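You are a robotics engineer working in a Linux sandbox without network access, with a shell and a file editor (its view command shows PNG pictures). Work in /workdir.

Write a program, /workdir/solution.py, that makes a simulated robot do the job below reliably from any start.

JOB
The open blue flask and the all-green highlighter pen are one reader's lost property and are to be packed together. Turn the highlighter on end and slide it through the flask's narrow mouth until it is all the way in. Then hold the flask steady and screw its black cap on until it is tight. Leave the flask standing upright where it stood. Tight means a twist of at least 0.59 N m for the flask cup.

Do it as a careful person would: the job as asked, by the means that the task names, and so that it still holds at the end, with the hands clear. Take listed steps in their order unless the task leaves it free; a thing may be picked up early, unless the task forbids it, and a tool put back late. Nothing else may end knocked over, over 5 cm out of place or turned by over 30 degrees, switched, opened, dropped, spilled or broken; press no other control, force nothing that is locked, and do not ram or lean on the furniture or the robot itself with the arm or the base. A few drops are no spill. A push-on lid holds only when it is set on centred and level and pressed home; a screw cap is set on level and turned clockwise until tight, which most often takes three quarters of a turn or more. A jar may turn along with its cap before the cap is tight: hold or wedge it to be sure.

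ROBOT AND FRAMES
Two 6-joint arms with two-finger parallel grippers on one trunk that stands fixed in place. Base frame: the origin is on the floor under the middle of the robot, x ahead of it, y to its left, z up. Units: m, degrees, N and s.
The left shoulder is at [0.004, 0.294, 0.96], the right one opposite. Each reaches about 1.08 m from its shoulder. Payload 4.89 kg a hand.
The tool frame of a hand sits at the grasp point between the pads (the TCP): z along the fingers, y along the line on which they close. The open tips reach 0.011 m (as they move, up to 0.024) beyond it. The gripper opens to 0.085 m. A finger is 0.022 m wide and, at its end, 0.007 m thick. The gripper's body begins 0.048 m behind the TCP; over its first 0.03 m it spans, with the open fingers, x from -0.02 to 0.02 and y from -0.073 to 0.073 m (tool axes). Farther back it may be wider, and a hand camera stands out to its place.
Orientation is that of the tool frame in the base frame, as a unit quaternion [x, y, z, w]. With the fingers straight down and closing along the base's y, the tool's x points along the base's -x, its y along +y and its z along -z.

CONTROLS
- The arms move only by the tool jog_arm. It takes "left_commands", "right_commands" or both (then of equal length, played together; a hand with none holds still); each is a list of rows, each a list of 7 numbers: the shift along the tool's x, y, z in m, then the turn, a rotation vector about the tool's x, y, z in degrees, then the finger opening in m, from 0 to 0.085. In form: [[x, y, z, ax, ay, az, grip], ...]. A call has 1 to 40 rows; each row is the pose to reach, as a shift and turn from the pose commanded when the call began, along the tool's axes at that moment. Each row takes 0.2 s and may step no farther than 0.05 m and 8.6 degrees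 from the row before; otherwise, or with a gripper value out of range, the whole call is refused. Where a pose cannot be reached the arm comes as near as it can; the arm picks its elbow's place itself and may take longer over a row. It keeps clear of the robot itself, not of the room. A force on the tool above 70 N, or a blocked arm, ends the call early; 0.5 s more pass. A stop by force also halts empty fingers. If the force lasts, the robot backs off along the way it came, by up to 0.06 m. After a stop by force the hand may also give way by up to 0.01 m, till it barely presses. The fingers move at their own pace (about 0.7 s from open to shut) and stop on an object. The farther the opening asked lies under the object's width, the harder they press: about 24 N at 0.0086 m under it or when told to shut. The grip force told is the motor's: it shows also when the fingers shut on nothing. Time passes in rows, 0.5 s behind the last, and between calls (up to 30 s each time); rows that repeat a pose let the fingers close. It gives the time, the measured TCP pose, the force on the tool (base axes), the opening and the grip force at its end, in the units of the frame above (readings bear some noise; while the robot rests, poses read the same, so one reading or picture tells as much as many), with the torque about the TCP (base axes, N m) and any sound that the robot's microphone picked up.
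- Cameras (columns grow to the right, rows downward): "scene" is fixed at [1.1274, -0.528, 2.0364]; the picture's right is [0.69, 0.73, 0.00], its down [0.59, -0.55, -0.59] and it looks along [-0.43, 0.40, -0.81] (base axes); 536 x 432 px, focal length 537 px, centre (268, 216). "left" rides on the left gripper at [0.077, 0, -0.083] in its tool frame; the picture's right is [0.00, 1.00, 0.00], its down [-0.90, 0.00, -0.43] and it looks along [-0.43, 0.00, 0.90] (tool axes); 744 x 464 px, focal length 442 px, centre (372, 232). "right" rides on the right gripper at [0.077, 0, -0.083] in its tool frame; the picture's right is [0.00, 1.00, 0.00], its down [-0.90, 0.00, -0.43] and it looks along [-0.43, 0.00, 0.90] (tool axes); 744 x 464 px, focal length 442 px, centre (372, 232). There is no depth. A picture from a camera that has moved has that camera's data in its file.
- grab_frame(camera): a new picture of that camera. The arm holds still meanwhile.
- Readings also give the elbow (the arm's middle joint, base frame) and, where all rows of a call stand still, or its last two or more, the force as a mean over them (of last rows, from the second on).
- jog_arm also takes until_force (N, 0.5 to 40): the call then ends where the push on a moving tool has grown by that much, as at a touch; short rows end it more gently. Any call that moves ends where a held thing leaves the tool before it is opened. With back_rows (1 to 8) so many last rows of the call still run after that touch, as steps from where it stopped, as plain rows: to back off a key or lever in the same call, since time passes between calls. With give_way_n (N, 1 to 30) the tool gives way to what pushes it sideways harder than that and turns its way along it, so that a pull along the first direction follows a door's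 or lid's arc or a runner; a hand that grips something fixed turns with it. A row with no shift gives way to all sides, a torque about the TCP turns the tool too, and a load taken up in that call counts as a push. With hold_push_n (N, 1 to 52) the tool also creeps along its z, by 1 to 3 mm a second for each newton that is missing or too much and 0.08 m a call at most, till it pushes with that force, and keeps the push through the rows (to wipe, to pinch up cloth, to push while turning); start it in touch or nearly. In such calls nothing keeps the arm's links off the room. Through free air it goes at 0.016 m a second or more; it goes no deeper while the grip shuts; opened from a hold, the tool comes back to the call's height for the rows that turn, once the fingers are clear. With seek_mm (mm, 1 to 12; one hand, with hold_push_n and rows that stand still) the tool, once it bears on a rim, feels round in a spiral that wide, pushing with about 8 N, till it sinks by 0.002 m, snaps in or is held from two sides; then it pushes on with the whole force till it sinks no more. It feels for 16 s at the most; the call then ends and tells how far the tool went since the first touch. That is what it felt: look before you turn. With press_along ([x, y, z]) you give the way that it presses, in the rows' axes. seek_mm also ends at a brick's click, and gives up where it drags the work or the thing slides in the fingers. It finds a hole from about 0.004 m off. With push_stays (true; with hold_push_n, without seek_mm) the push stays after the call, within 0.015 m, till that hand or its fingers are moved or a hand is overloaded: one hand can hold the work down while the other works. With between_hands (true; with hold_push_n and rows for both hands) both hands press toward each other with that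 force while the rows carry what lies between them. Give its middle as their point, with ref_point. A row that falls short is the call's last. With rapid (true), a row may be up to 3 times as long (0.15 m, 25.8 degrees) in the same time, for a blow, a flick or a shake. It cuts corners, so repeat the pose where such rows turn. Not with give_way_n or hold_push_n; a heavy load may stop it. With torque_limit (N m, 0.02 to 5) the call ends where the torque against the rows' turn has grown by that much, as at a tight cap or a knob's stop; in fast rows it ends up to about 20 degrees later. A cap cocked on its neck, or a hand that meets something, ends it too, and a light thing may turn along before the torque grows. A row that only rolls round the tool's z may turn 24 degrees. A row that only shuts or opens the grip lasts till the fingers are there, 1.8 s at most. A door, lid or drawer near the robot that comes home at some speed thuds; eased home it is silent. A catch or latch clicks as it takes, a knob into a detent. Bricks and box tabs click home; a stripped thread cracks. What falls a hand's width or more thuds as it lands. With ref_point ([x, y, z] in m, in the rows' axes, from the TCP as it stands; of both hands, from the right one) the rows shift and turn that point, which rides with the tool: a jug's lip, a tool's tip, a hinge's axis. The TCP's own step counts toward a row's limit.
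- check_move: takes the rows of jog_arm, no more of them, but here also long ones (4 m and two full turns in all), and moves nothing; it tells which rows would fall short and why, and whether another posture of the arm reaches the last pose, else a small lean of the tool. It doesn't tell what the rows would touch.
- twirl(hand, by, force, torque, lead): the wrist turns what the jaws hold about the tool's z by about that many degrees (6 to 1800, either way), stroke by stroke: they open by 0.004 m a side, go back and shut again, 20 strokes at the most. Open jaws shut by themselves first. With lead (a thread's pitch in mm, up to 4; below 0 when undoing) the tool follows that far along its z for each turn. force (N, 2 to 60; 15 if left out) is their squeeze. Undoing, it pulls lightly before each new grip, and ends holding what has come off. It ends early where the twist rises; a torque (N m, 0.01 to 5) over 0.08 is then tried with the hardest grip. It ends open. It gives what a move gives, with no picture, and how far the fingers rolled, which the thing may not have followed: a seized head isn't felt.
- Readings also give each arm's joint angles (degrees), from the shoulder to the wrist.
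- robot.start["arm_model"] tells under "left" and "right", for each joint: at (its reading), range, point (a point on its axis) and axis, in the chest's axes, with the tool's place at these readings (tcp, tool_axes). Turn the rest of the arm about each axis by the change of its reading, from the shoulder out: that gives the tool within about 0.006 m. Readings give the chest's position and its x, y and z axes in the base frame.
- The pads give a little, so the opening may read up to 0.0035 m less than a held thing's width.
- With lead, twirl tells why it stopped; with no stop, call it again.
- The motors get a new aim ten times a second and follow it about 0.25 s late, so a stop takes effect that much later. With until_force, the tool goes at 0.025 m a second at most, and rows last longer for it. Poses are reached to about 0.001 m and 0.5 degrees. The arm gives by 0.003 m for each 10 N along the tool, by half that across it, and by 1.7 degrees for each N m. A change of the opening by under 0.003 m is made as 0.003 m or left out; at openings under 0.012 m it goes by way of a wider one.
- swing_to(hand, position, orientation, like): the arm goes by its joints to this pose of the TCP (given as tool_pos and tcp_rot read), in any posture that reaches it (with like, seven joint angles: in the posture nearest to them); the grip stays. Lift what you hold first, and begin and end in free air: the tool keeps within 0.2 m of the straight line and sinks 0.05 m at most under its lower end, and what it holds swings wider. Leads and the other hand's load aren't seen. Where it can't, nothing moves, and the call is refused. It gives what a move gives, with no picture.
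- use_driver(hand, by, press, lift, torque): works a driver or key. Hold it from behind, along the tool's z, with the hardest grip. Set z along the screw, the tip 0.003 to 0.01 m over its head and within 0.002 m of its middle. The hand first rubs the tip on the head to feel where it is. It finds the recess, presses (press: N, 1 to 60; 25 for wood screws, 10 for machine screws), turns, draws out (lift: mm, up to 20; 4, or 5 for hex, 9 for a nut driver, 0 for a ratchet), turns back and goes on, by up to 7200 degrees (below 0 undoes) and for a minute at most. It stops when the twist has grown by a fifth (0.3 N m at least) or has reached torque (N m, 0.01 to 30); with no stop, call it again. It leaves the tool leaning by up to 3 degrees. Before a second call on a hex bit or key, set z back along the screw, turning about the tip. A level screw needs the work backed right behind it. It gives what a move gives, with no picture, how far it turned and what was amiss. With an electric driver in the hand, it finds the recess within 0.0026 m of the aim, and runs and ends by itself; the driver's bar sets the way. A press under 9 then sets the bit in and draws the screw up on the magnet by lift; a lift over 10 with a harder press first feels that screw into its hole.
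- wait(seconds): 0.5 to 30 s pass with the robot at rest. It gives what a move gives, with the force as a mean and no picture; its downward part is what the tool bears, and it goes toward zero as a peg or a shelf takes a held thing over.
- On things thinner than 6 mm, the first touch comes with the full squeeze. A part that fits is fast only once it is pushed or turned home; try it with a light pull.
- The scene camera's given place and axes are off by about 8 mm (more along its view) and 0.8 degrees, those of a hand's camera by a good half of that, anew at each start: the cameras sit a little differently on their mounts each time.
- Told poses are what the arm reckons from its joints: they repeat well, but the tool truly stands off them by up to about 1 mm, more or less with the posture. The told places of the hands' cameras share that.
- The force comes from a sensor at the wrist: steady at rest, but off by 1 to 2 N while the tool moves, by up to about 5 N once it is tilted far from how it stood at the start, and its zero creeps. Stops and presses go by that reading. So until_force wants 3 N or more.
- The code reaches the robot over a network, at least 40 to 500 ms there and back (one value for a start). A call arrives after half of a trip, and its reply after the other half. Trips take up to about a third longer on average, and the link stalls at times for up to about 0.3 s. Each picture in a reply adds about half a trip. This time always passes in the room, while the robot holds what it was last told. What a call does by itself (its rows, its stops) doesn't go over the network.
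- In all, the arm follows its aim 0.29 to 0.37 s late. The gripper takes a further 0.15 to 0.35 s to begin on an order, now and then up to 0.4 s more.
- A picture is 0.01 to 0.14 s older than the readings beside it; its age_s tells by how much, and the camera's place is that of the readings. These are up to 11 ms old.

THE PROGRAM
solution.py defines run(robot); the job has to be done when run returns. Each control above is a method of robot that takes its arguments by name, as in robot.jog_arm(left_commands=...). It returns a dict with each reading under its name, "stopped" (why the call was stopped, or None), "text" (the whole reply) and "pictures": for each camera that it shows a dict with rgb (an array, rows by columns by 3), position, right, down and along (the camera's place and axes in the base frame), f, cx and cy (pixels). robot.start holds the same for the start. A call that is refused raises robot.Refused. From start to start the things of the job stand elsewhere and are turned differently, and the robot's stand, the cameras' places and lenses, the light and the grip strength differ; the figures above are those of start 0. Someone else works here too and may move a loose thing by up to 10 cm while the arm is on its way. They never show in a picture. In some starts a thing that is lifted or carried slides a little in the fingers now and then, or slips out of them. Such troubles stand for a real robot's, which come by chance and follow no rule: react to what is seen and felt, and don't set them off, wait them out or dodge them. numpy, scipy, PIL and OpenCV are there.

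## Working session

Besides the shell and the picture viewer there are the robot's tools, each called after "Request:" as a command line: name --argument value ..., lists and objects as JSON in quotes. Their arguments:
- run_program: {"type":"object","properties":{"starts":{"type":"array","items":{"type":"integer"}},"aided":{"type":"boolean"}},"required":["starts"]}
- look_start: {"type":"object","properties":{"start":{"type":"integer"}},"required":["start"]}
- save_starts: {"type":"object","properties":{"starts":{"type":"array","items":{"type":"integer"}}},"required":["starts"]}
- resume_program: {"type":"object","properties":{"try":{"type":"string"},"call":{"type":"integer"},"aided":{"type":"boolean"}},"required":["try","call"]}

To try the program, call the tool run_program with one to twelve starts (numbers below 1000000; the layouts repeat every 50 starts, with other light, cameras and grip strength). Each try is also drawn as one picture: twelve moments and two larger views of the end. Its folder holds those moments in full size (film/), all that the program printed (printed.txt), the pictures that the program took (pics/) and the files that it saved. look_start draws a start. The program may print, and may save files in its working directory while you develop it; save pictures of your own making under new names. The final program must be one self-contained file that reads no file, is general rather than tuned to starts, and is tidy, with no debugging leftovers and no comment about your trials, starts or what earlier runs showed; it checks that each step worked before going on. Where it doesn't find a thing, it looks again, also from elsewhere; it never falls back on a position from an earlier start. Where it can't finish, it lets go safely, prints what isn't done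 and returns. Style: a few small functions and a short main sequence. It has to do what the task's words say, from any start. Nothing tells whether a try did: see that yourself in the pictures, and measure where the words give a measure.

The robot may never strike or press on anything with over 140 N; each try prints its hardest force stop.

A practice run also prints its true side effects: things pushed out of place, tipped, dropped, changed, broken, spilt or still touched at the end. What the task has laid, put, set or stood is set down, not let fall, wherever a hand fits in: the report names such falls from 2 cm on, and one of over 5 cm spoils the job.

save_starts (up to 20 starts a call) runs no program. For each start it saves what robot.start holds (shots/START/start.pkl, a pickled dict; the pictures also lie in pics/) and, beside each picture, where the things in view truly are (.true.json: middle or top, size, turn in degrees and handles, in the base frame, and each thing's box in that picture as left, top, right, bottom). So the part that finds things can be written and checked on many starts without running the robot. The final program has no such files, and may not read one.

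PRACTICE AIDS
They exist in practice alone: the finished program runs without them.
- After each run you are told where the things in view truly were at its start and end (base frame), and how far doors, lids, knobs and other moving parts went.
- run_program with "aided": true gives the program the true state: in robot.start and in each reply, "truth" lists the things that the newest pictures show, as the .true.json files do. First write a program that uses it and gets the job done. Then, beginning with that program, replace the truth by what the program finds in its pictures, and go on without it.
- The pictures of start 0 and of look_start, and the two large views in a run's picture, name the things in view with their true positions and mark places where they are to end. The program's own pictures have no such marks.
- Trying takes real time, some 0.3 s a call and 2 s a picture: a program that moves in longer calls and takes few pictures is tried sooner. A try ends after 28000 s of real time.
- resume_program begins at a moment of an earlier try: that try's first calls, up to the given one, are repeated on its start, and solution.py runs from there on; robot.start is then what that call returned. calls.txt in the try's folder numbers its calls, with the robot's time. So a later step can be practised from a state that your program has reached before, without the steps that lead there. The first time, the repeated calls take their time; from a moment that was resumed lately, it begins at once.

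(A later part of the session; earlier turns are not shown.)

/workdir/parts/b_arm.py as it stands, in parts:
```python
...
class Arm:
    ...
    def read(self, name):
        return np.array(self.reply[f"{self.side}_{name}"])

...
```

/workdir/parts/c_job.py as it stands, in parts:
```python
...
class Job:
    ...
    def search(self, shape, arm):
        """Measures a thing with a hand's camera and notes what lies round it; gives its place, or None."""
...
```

View /workdir/runs/052_start778/film.png

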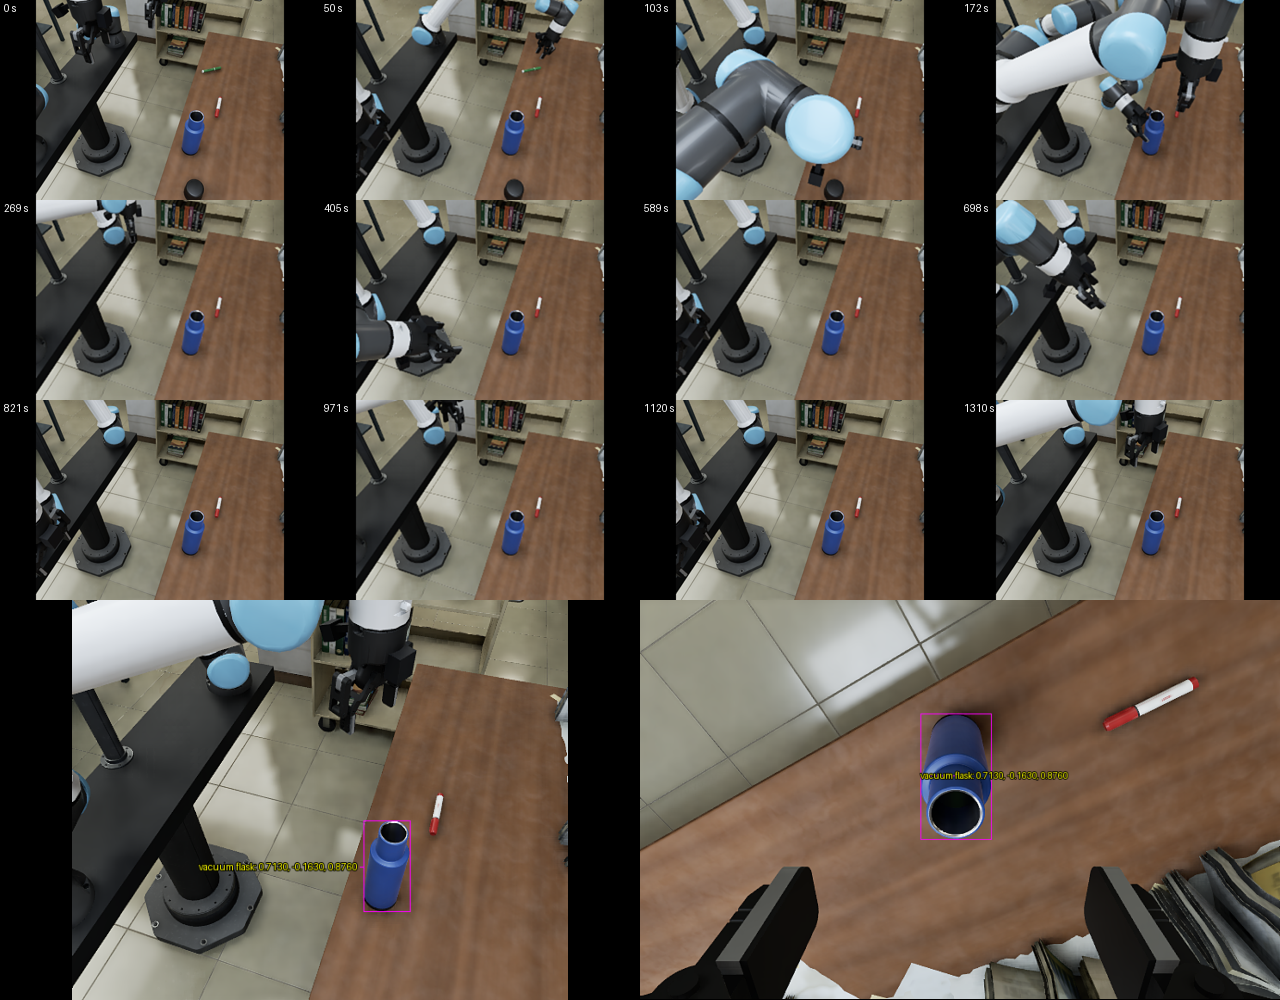

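```bash
cd /workdir && cmp solution.py old/final_f.py && cmp solution.py runs/052_start785/solution.py && echo "same as the tried version"; grep -n "truth\|open(\|note(\|pickle" solution.py; python - <<'E'
import cv2,glob,numpy as np
tiles=[]
for s in range(774,786):
    f=sorted(glob.glob(f'/workdir/runs/052_start{s}/film/*.png'))[-1]
    im=cv2.resize(cv2.imread(f),(402,324)); cv2.putText(im,str(s),(5,315),0,0.7,(0,255,255),2); tiles.append(im)
cv2.imwrite('/workdir/ends.png',np.vstack([np.hstack(tiles[i:i+4]) for i in range(0,12,4)]))
E
```

```text
same as the tried version
```

View /workdir/ends.png

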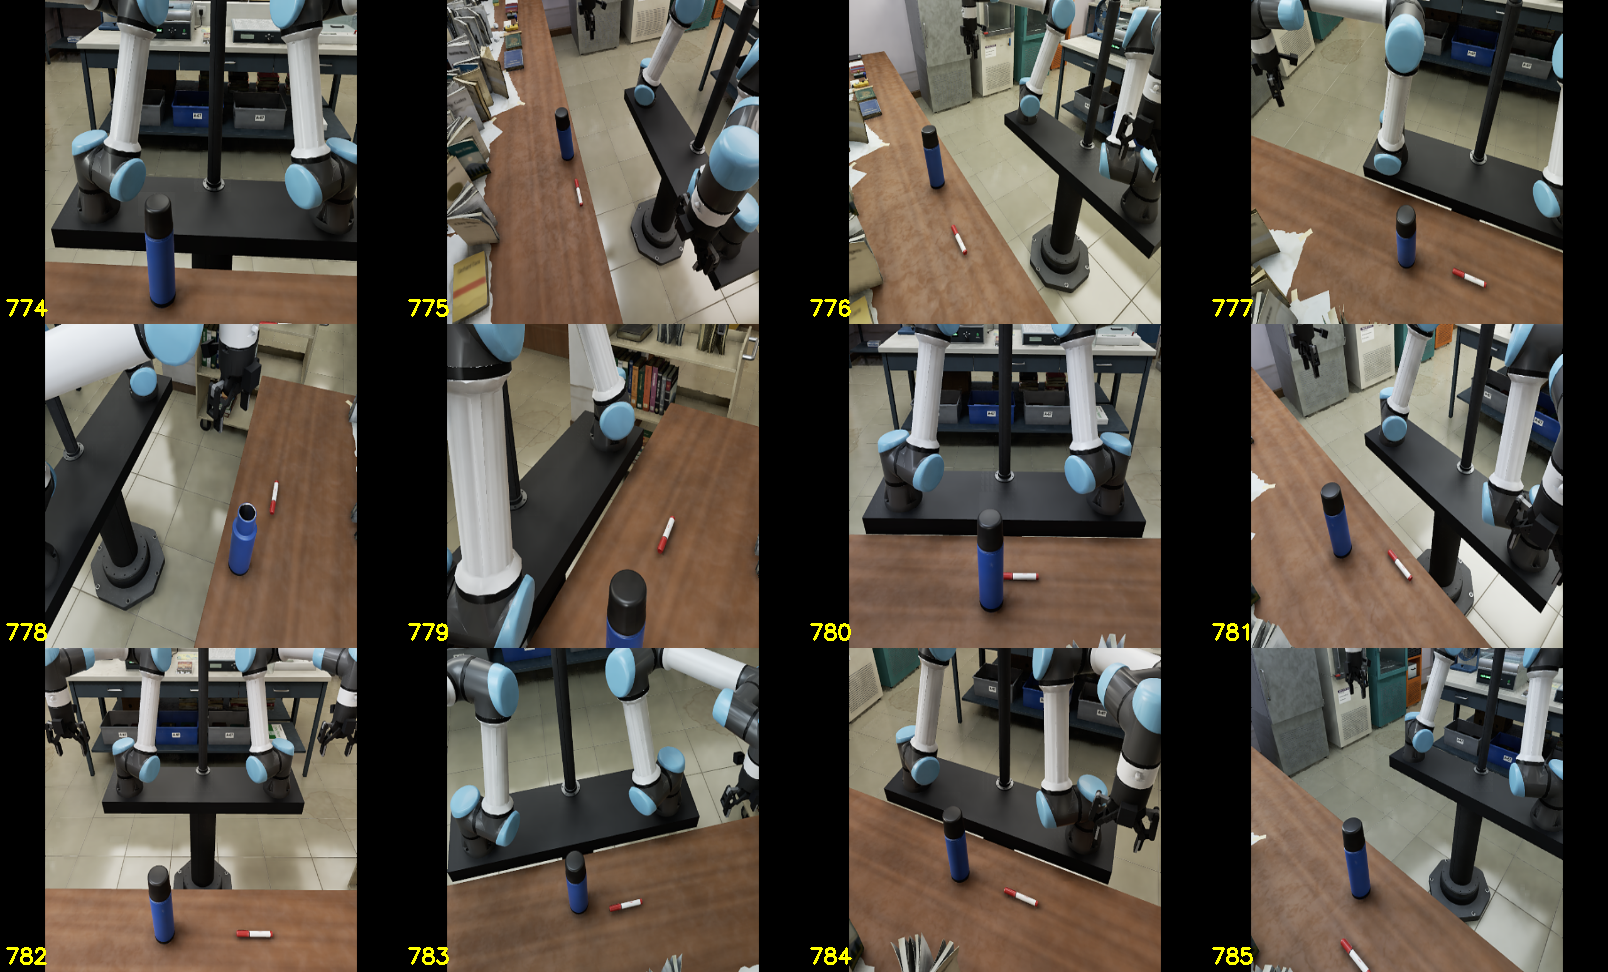

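```bash
cd /workdir && awk '$2>150 && $2<180' runs/052_start778/calls.txt; cat > solution.py <<'E'
def run(robot):
    s = robot.start
    print(s["time_s"], s["stopped"], s.get("heard"))
    for k in ("right_tool_pos", "right_tcp_rot", "right_wrist_force", "right_width", "left_tool_pos", "left_wrist_force"):
        print(k, s[k])
    print([(t["name"], t["centre"]) for t in s.get("truth", []) if "flask" in t["name"]])
E
ls runs/052_start778/pics | grep png | head -24 | tr '\n' ' '
```

```text
65 152.5 s jog_arm
66 152.9 s grab_frame
67 155.8 s jog_arm
68 158.2 s jog_arm
69 158.7 s check_move
70 162.3 s jog_arm
71 164.7 s jog_arm
72 166.9 s jog_arm
73 169.9 s jog_arm
74 172.3 s jog_arm
75 172.6 s check_move
76 177.8 s jog_arm
000_left.png 000_right.png 000_scene.png 006_right.png 011_right.png 015_right.png 019_right.png 025_left.png 031_left.png 034_left.png 045_right.png 046_right.png 050_right.png 061_right.png 065_right.png 069_right.png 075_right.png 078_right.png 085_right.png 088_right.png 112_right.png 116_right.png 119_right.png 123_right.png 
```

Request:
resume_program --try "052_start778" --call 70 --aided true

```text
start 778: the program ran to its end; ended at 162 s after 0 calls; force stops 0; side effects: left vacuum flask/cap on the floor; left vacuum flask is still touched; picture: runs/053_start778/film.png
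truly, at the start (base frame, m): highlighter middle [0.719, 0.384, 0.758], turned 34.0 degrees; vacuum flask middle [0.713, -0.163, 0.876], turned 5.0 degrees
truly, at the end (base frame, m): highlighter middle [0.713, -0.163, 0.819], turned -15.0 degrees; vacuum flask middle [0.714, -0.163, 0.877], turned 5.0 degrees; marker pen middle [0.8, 0.109, 0.759], turned -90.0 degrees; flask cup middle [0.695, -0.576, 0.792], turned 151.0 degrees
162.3 stopped in row 14 (right hand): the held thing left the tool; the commanded pose is now the measured one thud
right_tool_pos [0.7685, -0.2597, 1.0994]
right_tcp_rot [-0.032, 0.999, -0.003, -0.002]
right_wrist_force [0.1, 0.2, -0.3]
right_width 0.0285
left_tool_pos [0.7088, -0.1602, 0.8801]
left_wrist_force [1.1, 0.8, -0.9]
[('vacuum flask', [0.713, -0.163, 0.877]), ('flask cup', [0.709, -0.568, 0.797])]
```

```bash
cd /workdir && cp old/final_f.py solution.py && cmp solution.py runs/052_start785/solution.py && echo restored
```

```text
restored
```

Request:
run_program --starts '[786,787,788,789,790,791,792]' --aided false

```text
start 786: the program ran to its end; ended at 291 s after 142 calls; force stops 0; side effects: none; picture: runs/054_start786/film.png
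truly, at the start (base frame, m): highlighter middle [0.308, 0.297, 0.758], turned 164.0 degrees; vacuum flask middle [0.311, -0.183, 0.876], turned -38.0 degrees; marker pen middle [0.436, 0.1, 0.759], turned -90.0 degrees
truly, at the end (base frame, m): highlighter middle [0.311, -0.18, 0.819], turned -74.0 degrees; vacuum flask middle [0.312, -0.183, 0.876], turned -41.0 degrees; flask cup middle [0.312, -0.183, 0.982], turned -81.0 degrees
Done: the highlighter is in the flask and the cap is tight at 0.68 N m.

start 787: the program ran to its end; ended at 436 s after 192 calls; force stops 0; side effects: none; picture: runs/054_start787/film.png
truly, at the start (base frame, m): highlighter middle [0.404, 0.563, 0.758], turned 47.0 degrees; vacuum flask middle [0.428, 0.323, 0.876], turned 68.0 degrees
truly, at the end (base frame, m): highlighter middle [0.426, 0.321, 0.819], turned 66.0 degrees; vacuum flask middle [0.427, 0.324, 0.876], turned 67.0 degrees
Trouble: stopped in row 6 (left hand): the held thing left the tool
Done: the highlighter is in the flask and the cap is tight at 0.72 N m.

start 788: the program ran to its end; ended at 330 s after 146 calls; force stops 0; side effects: none; picture: runs/054_start788/film.png
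truly, at the start (base frame, m): highlighter middle [0.82, 0.313, 0.758], turned 92.0 degrees; vacuum flask middle [0.76, 0.012, 0.876], turned 90.0 degrees
truly, at the end (base frame, m): highlighter middle [0.758, 0.008, 0.819], turned -31.0 degrees; vacuum flask middle [0.76, 0.01, 0.876], turned 89.0 degrees
Done: the highlighter is in the flask and the cap is tight at 0.68 N m.

start 789: the program ran to its end; ended at 313 s after 140 calls; force stops 0; side effects: none; picture: runs/054_start789/film.png
truly, at the start (base frame, m): highlighter middle [0.358, 0.375, 0.758], turned 66.0 degrees; vacuum flask middle [0.31, 0.04, 0.876], turned -101.0 degrees; fanned book middle [0.76, -0.202, 0.865], turned -53.0 degrees; fanned book middle [0.818, -0.264, 0.863], turned 145.0 degrees
truly, at the end (base frame, m): highlighter middle [0.309, 0.046, 0.819], turned -98.0 degrees; vacuum flask middle [0.31, 0.04, 0.876], turned -101.0 degrees
Done: the highlighter is in the flask and the cap is tight at 0.72 N m.

start 790: the program ran to its end; ended at 272 s after 142 calls; force stops 0; side effects: none; picture: runs/054_start790/film.png
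truly, at the start (base frame, m): highlighter middle [0.708, 0.418, 0.758], turned 105.0 degrees; vacuum flask middle [0.659, -0.118, 0.876], turned -2.0 degrees
truly, at the end (base frame, m): highlighter middle [0.658, -0.12, 0.819], turned -50.0 degrees; vacuum flask middle [0.659, -0.119, 0.876], turned -3.0 degrees
Done: the highlighter is in the flask and the cap is tight at 0.72 N m.

start 791: the program ran to its end; ended at 264 s after 137 calls; force stops 0; side effects: none; picture: runs/054_start791/film.png
truly, at the start (base frame, m): highlighter middle [0.424, 0.338, 0.758], turned 32.0 degrees; vacuum flask middle [0.467, -0.123, 0.876], turned -121.0 degrees
truly, at the end (base frame, m): highlighter middle [0.47, -0.134, 0.819], turned -85.0 degrees; vacuum flask middle [0.469, -0.122, 0.876], turned -120.0 degrees; flask cup middle [0.469, -0.122, 0.982], turned -138.0 degrees
Done: the highlighter is in the flask and the cap is tight at 0.75 N m.

start 792: the program ran to its end; ended at 297 s after 142 calls; force stops 0; side effects: none; picture: runs/054_start792/film.png
truly, at the start (base frame, m): highlighter middle [0.365, 0.207, 0.758], turned -53.0 degrees; vacuum flask middle [0.341, -0.191, 0.876], turned -65.0 degrees
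truly, at the end (base frame, m): highlighter middle [0.338, -0.184, 0.818], turned 101.0 degrees; vacuum flask middle [0.341, -0.191, 0.876], turned -66.0 degrees; flask cup middle [0.341, -0.191, 0.982], turned -137.0 degrees
Done: the highlighter is in the flask and the cap is tight at 0.68 N m.
```

Request:
run_program --starts '[793,794,795,796,797,798,799]' --aided false

```text
start 793: the program ran to its end; ended at 314 s after 143 calls; force stops 0; side effects: none; picture: runs/055_start793/film.png
truly, at the start (base frame, m): highlighter middle [0.323, 0.128, 0.758], turned 121.0 degrees; vacuum flask middle [0.398, -0.042, 0.876], turned 87.0 degrees
truly, at the end (base frame, m): highlighter middle [0.397, -0.051, 0.819], turned -64.0 degrees; vacuum flask middle [0.396, -0.038, 0.876], turned 81.0 degrees
Done: the highlighter is in the flask and the cap is tight at 0.73 N m.

start 794: the program ran to its end; ended at 471 s after 201 calls; force stops 0; side effects: none; picture: runs/055_start794/film.png
truly, at the start (base frame, m): highlighter middle [0.673, 0.372, 0.758], turned 28.0 degrees; vacuum flask middle [0.769, -0.264, 0.876], turned -124.0 degrees
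truly, at the end (base frame, m): highlighter middle [0.762, -0.253, 0.819], turned 123.0 degrees; vacuum flask middle [0.767, -0.259, 0.876], turned -132.0 degrees
Trouble: the cap did not slide over the neck
Done: the highlighter is in the flask and the cap is tight at 0.79 N m.

start 795: the program ran to its end; ended at 1414 s after 694 calls; force stops 0; side effects: none; picture: runs/055_start795/film.png
truly, at the start (base frame, m): highlighter middle [0.771, 0.311, 0.758], turned 44.0 degrees; vacuum flask middle [0.772, 0.082, 0.876], turned 144.0 degrees
truly, at the end (base frame, m): highlighter middle [0.785, 0.077, 0.819], turned -21.0 degrees; vacuum flask middle [0.774, 0.083, 0.876], turned 146.0 degrees
Trouble: stopped in row 14 (right hand): the held thing left the tool
Trouble: stopped in row 7 (right hand): the held thing left the tool
Trouble: stopped in row 8 (right hand): the held thing left the tool
Trouble: stopped in row 17 (right hand): the held thing left the tool
Trouble: the cap is not to be seen
Trouble: the cap is not to be seen
Trouble: the cap is not to be seen
Trouble: the cap is not to be seen
Trouble: the cap is not to be seen
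Trouble: the cap is not to be seen
Trouble: the cap is not to be seen
Trouble: the cap is not to be seen
Not done: setting the cap on; screwing the cap tight

start 796: the program ran to its end; ended at 347 s after 171 calls; force stops 0; side effects: none; picture: runs/055_start796/film.png
truly, at the start (base frame, m): highlighter middle [0.287, 0.028, 0.758], turned 68.0 degrees; vacuum flask middle [0.261, -0.212, 0.876], turned -1.0 degrees
truly, at the end (base frame, m): highlighter middle [0.261, -0.223, 0.819], turned -77.0 degrees; vacuum flask middle [0.259, -0.213, 0.876], turned -1.0 degrees; flask cup middle [0.259, -0.213, 0.982], turned 130.0 degrees
Trouble: the highlighter has been moved
Done: the highlighter is in the flask and the cap is tight at 0.68 N m.

start 797: the program ran to its end; ended at 362 s after 188 calls; force stops 0; side effects: none; picture: runs/055_start797/film.png
truly, at the start (base frame, m): highlighter middle [0.291, 0.24, 0.758], turned -29.0 degrees; vacuum flask middle [0.422, -0.08, 0.876], turned -175.0 degrees
truly, at the end (base frame, m): highlighter middle [0.423, -0.08, 0.816], turned 111.0 degrees; vacuum flask middle [0.423, -0.08, 0.876], turned -173.0 degrees
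Trouble: stopped in row 4 (right hand): the held thing left the tool
Done: the highlighter is in the flask and the cap is tight at 0.68 N m.

start 798: the program ran to its end; ended at 603 s after 302 calls; force stops 0; side effects: none; picture: runs/055_start798/film.png
truly, at the start (base frame, m): highlighter middle [0.29, 0.225, 0.758], turned -114.0 degrees; vacuum flask middle [0.421, -0.22, 0.876], turned 138.0 degrees; marker pen middle [0.35, -0.016, 0.759], turned -90.0 degrees
truly, at the end (base frame, m): highlighter middle [0.433, -0.227, 0.819], turned 138.0 degrees
Trouble: stopped in row 12 (left hand): the held thing left the tool
Trouble: stopped in row 5 (left hand): the held thing left the tool
Trouble: the highlighter has been moved
Trouble: stopped in row 4 (left hand): the held thing left the tool
Trouble: stopped in row 6 (left hand): the held thing left the tool
Done: the highlighter is in the flask and the cap is tight at 0.76 N m.

start 799: the program ran to its end; ended at 258 s after 139 calls; force stops 0; side effects: none; picture: runs/055_start799/film.png
truly, at the start (base frame, m): highlighter middle [0.417, 0.324, 0.758], turned 167.0 degrees; vacuum flask middle [0.395, -0.018, 0.876], turned -160.0 degrees
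truly, at the end (base frame, m): highlighter middle [0.4, -0.021, 0.819], turned -64.0 degrees; vacuum flask middle [0.397, -0.016, 0.876], turned -158.0 degrees
Done: the highlighter is in the flask and the cap is tight at 0.77 N m.
```

View /workdir/runs/055_start795/film.png

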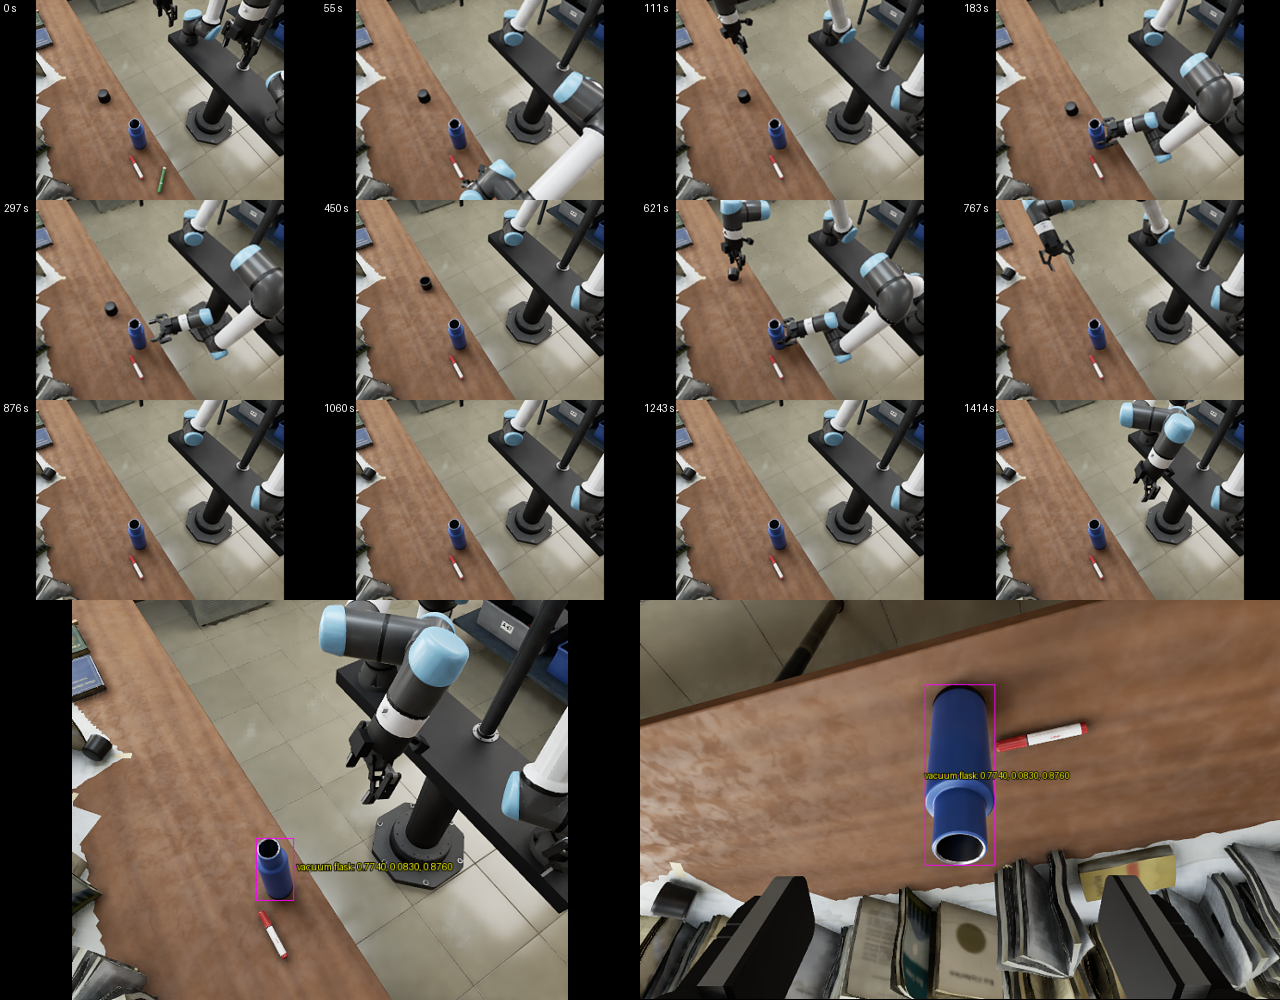

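View /workdir/runs/055_start798/film.png

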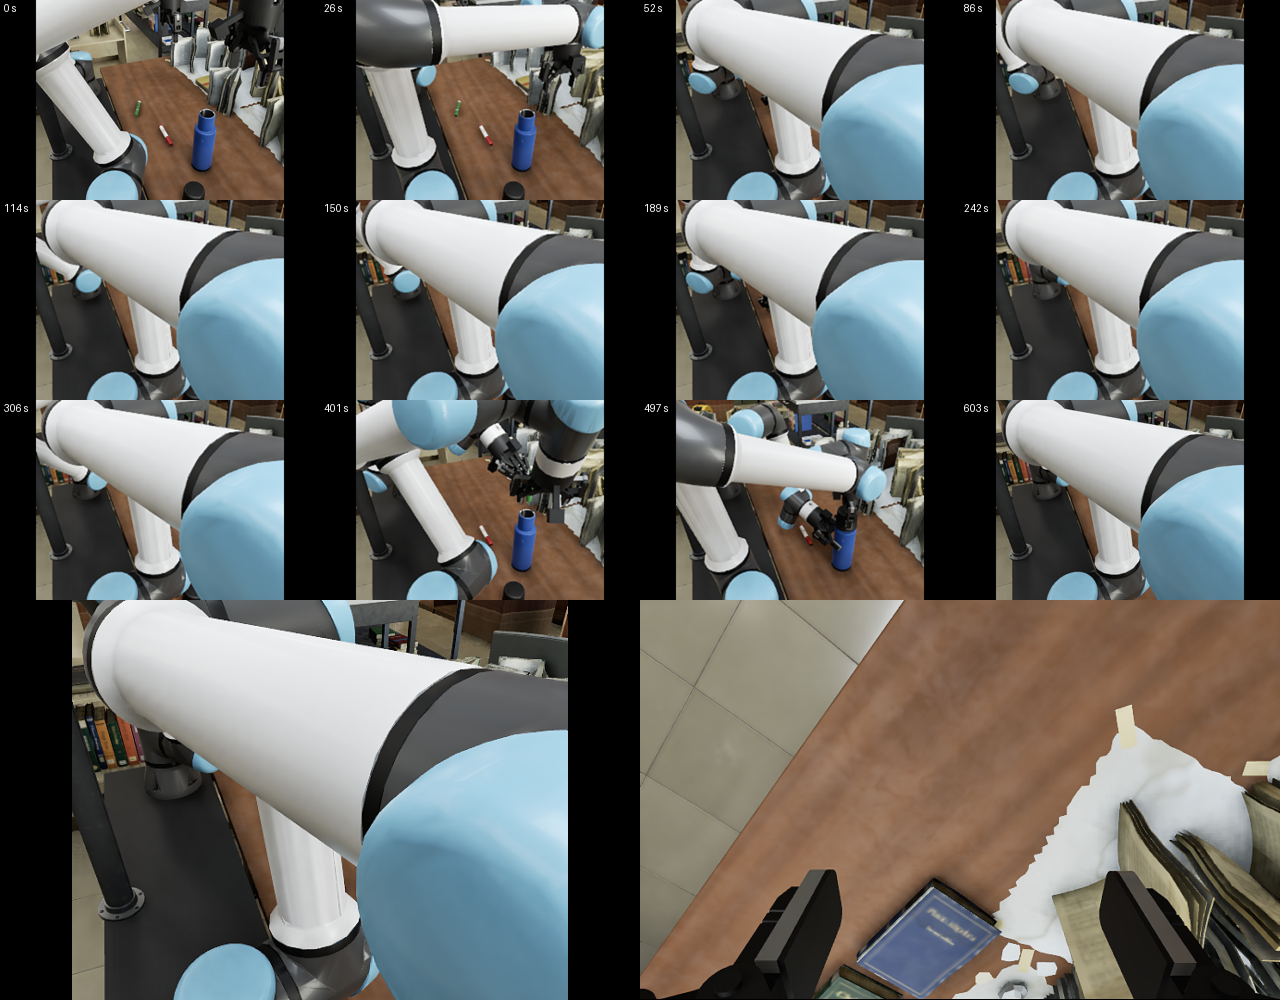

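```bash
cd /workdir && cmp solution.py runs/055_start799/solution.py && echo "same as tried"; for s in 794 795 798; do echo $s; ls runs/055_start$s/pics | grep png | head -90 | tr '\n' ' '; echo; done
```

```text
same as tried
794
000_left.png 000_right.png 000_scene.png 007_right.png 011_right.png 015_right.png 019_right.png 025_left.png 031_left.png 034_left.png 045_right.png 047_right.png 051_right.png 062_right.png 066_right.png 070_right.png 076_right.png 079_right.png 085_right.png 087_right.png 093_right.png 122_right.png 126_right.png 130_right.png 134_right.png 137_right.png 140_right.png 146_right.png 149_right.png 154_right.png 157_right.png 162_right.png 239_right.png 
795
000_left.png 000_right.png 000_scene.png 006_right.png 010_right.png 015_right.png 021_right.png 028_left.png 034_left.png 037_left.png 048_right.png 049_right.png 053_right.png 062_right.png 066_right.png 069_right.png 076_right.png 079_right.png 086_right.png 089_right.png 113_right.png 117_right.png 121_right.png 125_right.png 128_right.png 131_right.png 135_right.png 140_right.png 143_right.png 149_right.png 152_right.png 174_right.png 177_right.png 180_right.png 184_right.png 187_right.png 190_right.png 196_right.png 198_right.png 205_right.png 207_right.png 229_right.png 232_right.png 237_right.png 240_right.png 243_right.png 246_scene.png 249_right.png 252_right.png 257_right.png 260_right.png 276_right.png 279_right.png 284_right.png 287_right.png 303_right.png 306_right.png 311_right.png 314_right.png 320_right.png 322_right.png 345_right.png 348_right.png 351_right.png 354_right.png 358_right.png 362_scene.png 365_right.png 368_right.png 371_right.png 374_right.png 377_right.png 380_right.png 395_right.png 398_right.png 403_right.png 406_right.png 409_right.png 412_scene.png 415_right.png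 418_right.png 421_right.png 424_right.png 427_right.png 430_right.png 445_right.png 448_right.png 451_right.png 454_right.png 459_right.png 
798
000_left.png 000_right.png 000_scene.png 006_right.png 010_right.png 014_right.png 018_right.png 025_left.png 032_left.png 035_left.png 065_right.png 071_left.png 076_left.png 079_left.png 102_right.png 109_left.png 115_left.png 118_left.png 134_right.png 140_left.png 143_left.png 149_left.png 151_left.png 176_right.png 182_left.png 188_left.png 190_left.png 209_right.png 215_left.png 220_left.png 223_left.png 231_right.png 232_right.png 236_right.png 245_right.png 248_right.png 251_right.png 256_right.png 259_right.png 264_right.png 266_right.png 272_right.png 345_right.png 
```

```bash
cd /workdir && python - <<'E'
import cv2,glob,numpy as np
tiles=[]
for s in (790,791,792,793,794,796,797,798,799):
    f=sorted(glob.glob(f'/workdir/runs/05[45]_start{s}/pics/*_right.png'))[-1]
    im=cv2.resize(cv2.imread(f),(496,310)); cv2.putText(im,str(s),(5,25),0,0.8,(0,255,255),2); tiles.append(im)
cv2.imwrite('/workdir/ends.png',np.vstack([np.hstack(tiles[i:i+3]) for i in range(0,9,3)]))
import re
ok=pen=cap=0; tw=[]
for d in sorted(glob.glob('/workdir/runs/0*_start7[5-9]?')):
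    if d.split('/')[-1][:3] not in ('049','051','052','054','055'): continue
    t=open(d+'/printed.txt').read(); done='Done:' in t
    L,R=t.count('(left hand): the held'),t.count('(right hand): the held')
    ok+=done; pen+=L>0; cap+=R>0
    if done: tw.append(float(re.search(r'at ([\d.]+) N',t).group(1)))
    other=[l for l in set(t.splitlines()) if 'Trouble' in l and not any(k in l for k in ('the held','not to be seen','has been moved'))]
    if L or R or other: print(d[-3:],'pen drops',L,'cap drops',R,'done' if done else 'FAILED',other)
print(ok,'done; tries with pen drop',pen,'with cap drop',cap,'twist',min(tw),max(tw))
E
```

```text
750 pen drops 0 cap drops 2 FAILED []
753 pen drops 2 cap drops 0 done []
760 pen drops 1 cap drops 0 done []
761 pen drops 0 cap drops 0 done ['Trouble: the highlighter was not heard to land in the flask']
762 pen drops 2 cap drops 0 done []
764 pen drops 1 cap drops 0 done []
768 pen drops 2 cap drops 0 done []
772 pen drops 0 cap drops 2 FAILED []
778 pen drops 0 cap drops 1 FAILED []
783 pen drops 2 cap drops 0 done []
787 pen drops 1 cap drops 0 done []
794 pen drops 0 cap drops 0 done ['Trouble: the cap did not slide over the neck']
795 pen drops 0 cap drops 4 FAILED []
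797 pen drops 0 cap drops 1 done []
798 pen drops 4 cap drops 0 done []
46 done; tries with pen drop 8 with cap drop 5 twist 0.67 0.84
```

View /workdir/ends.png

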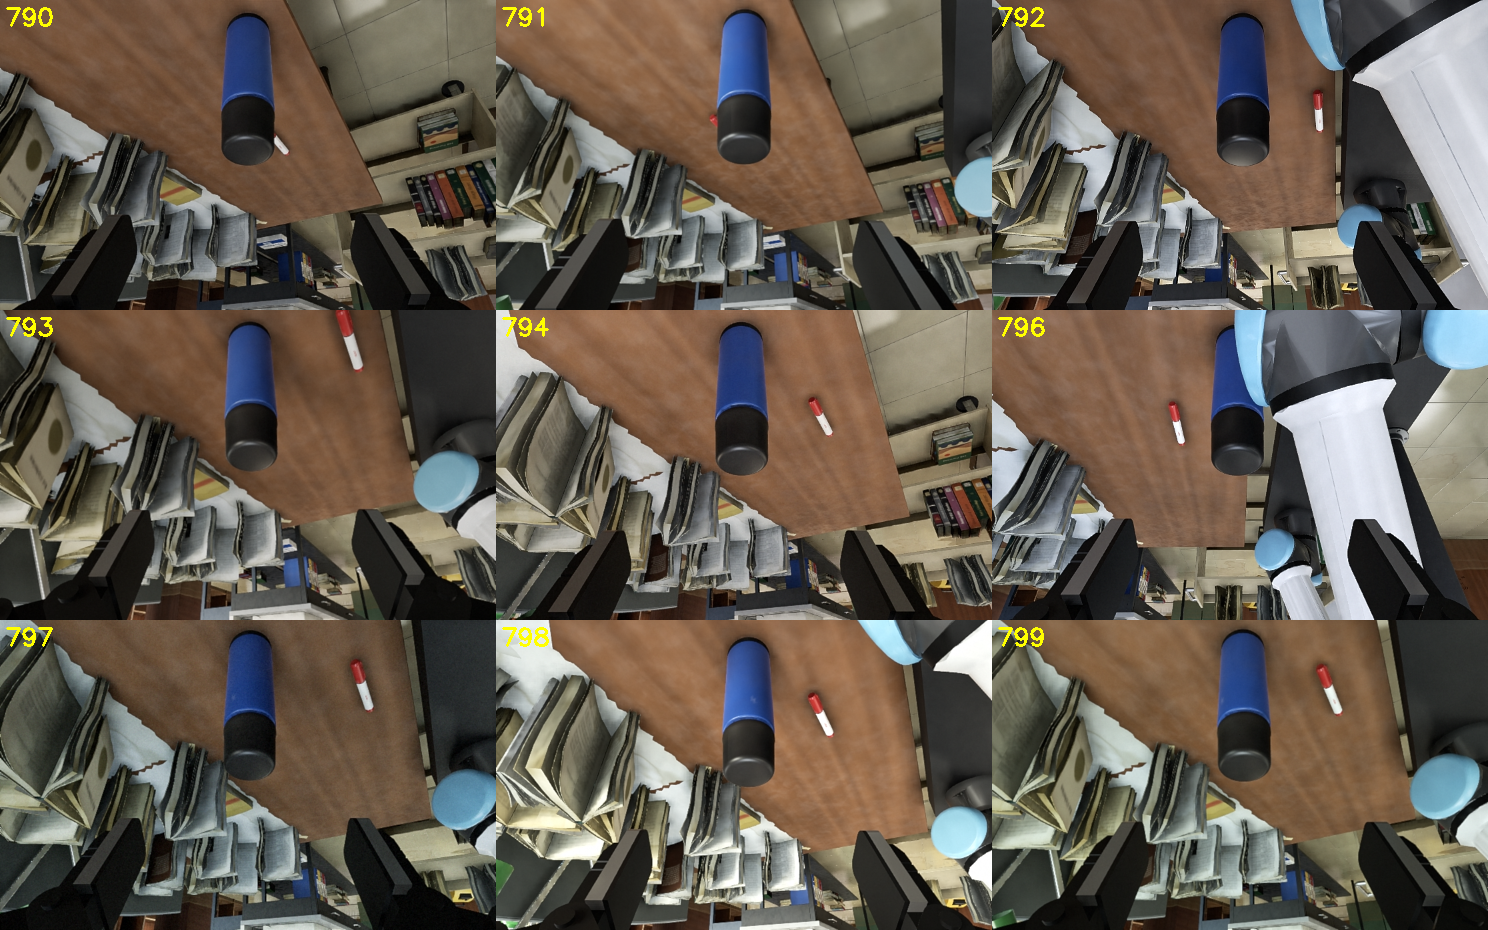

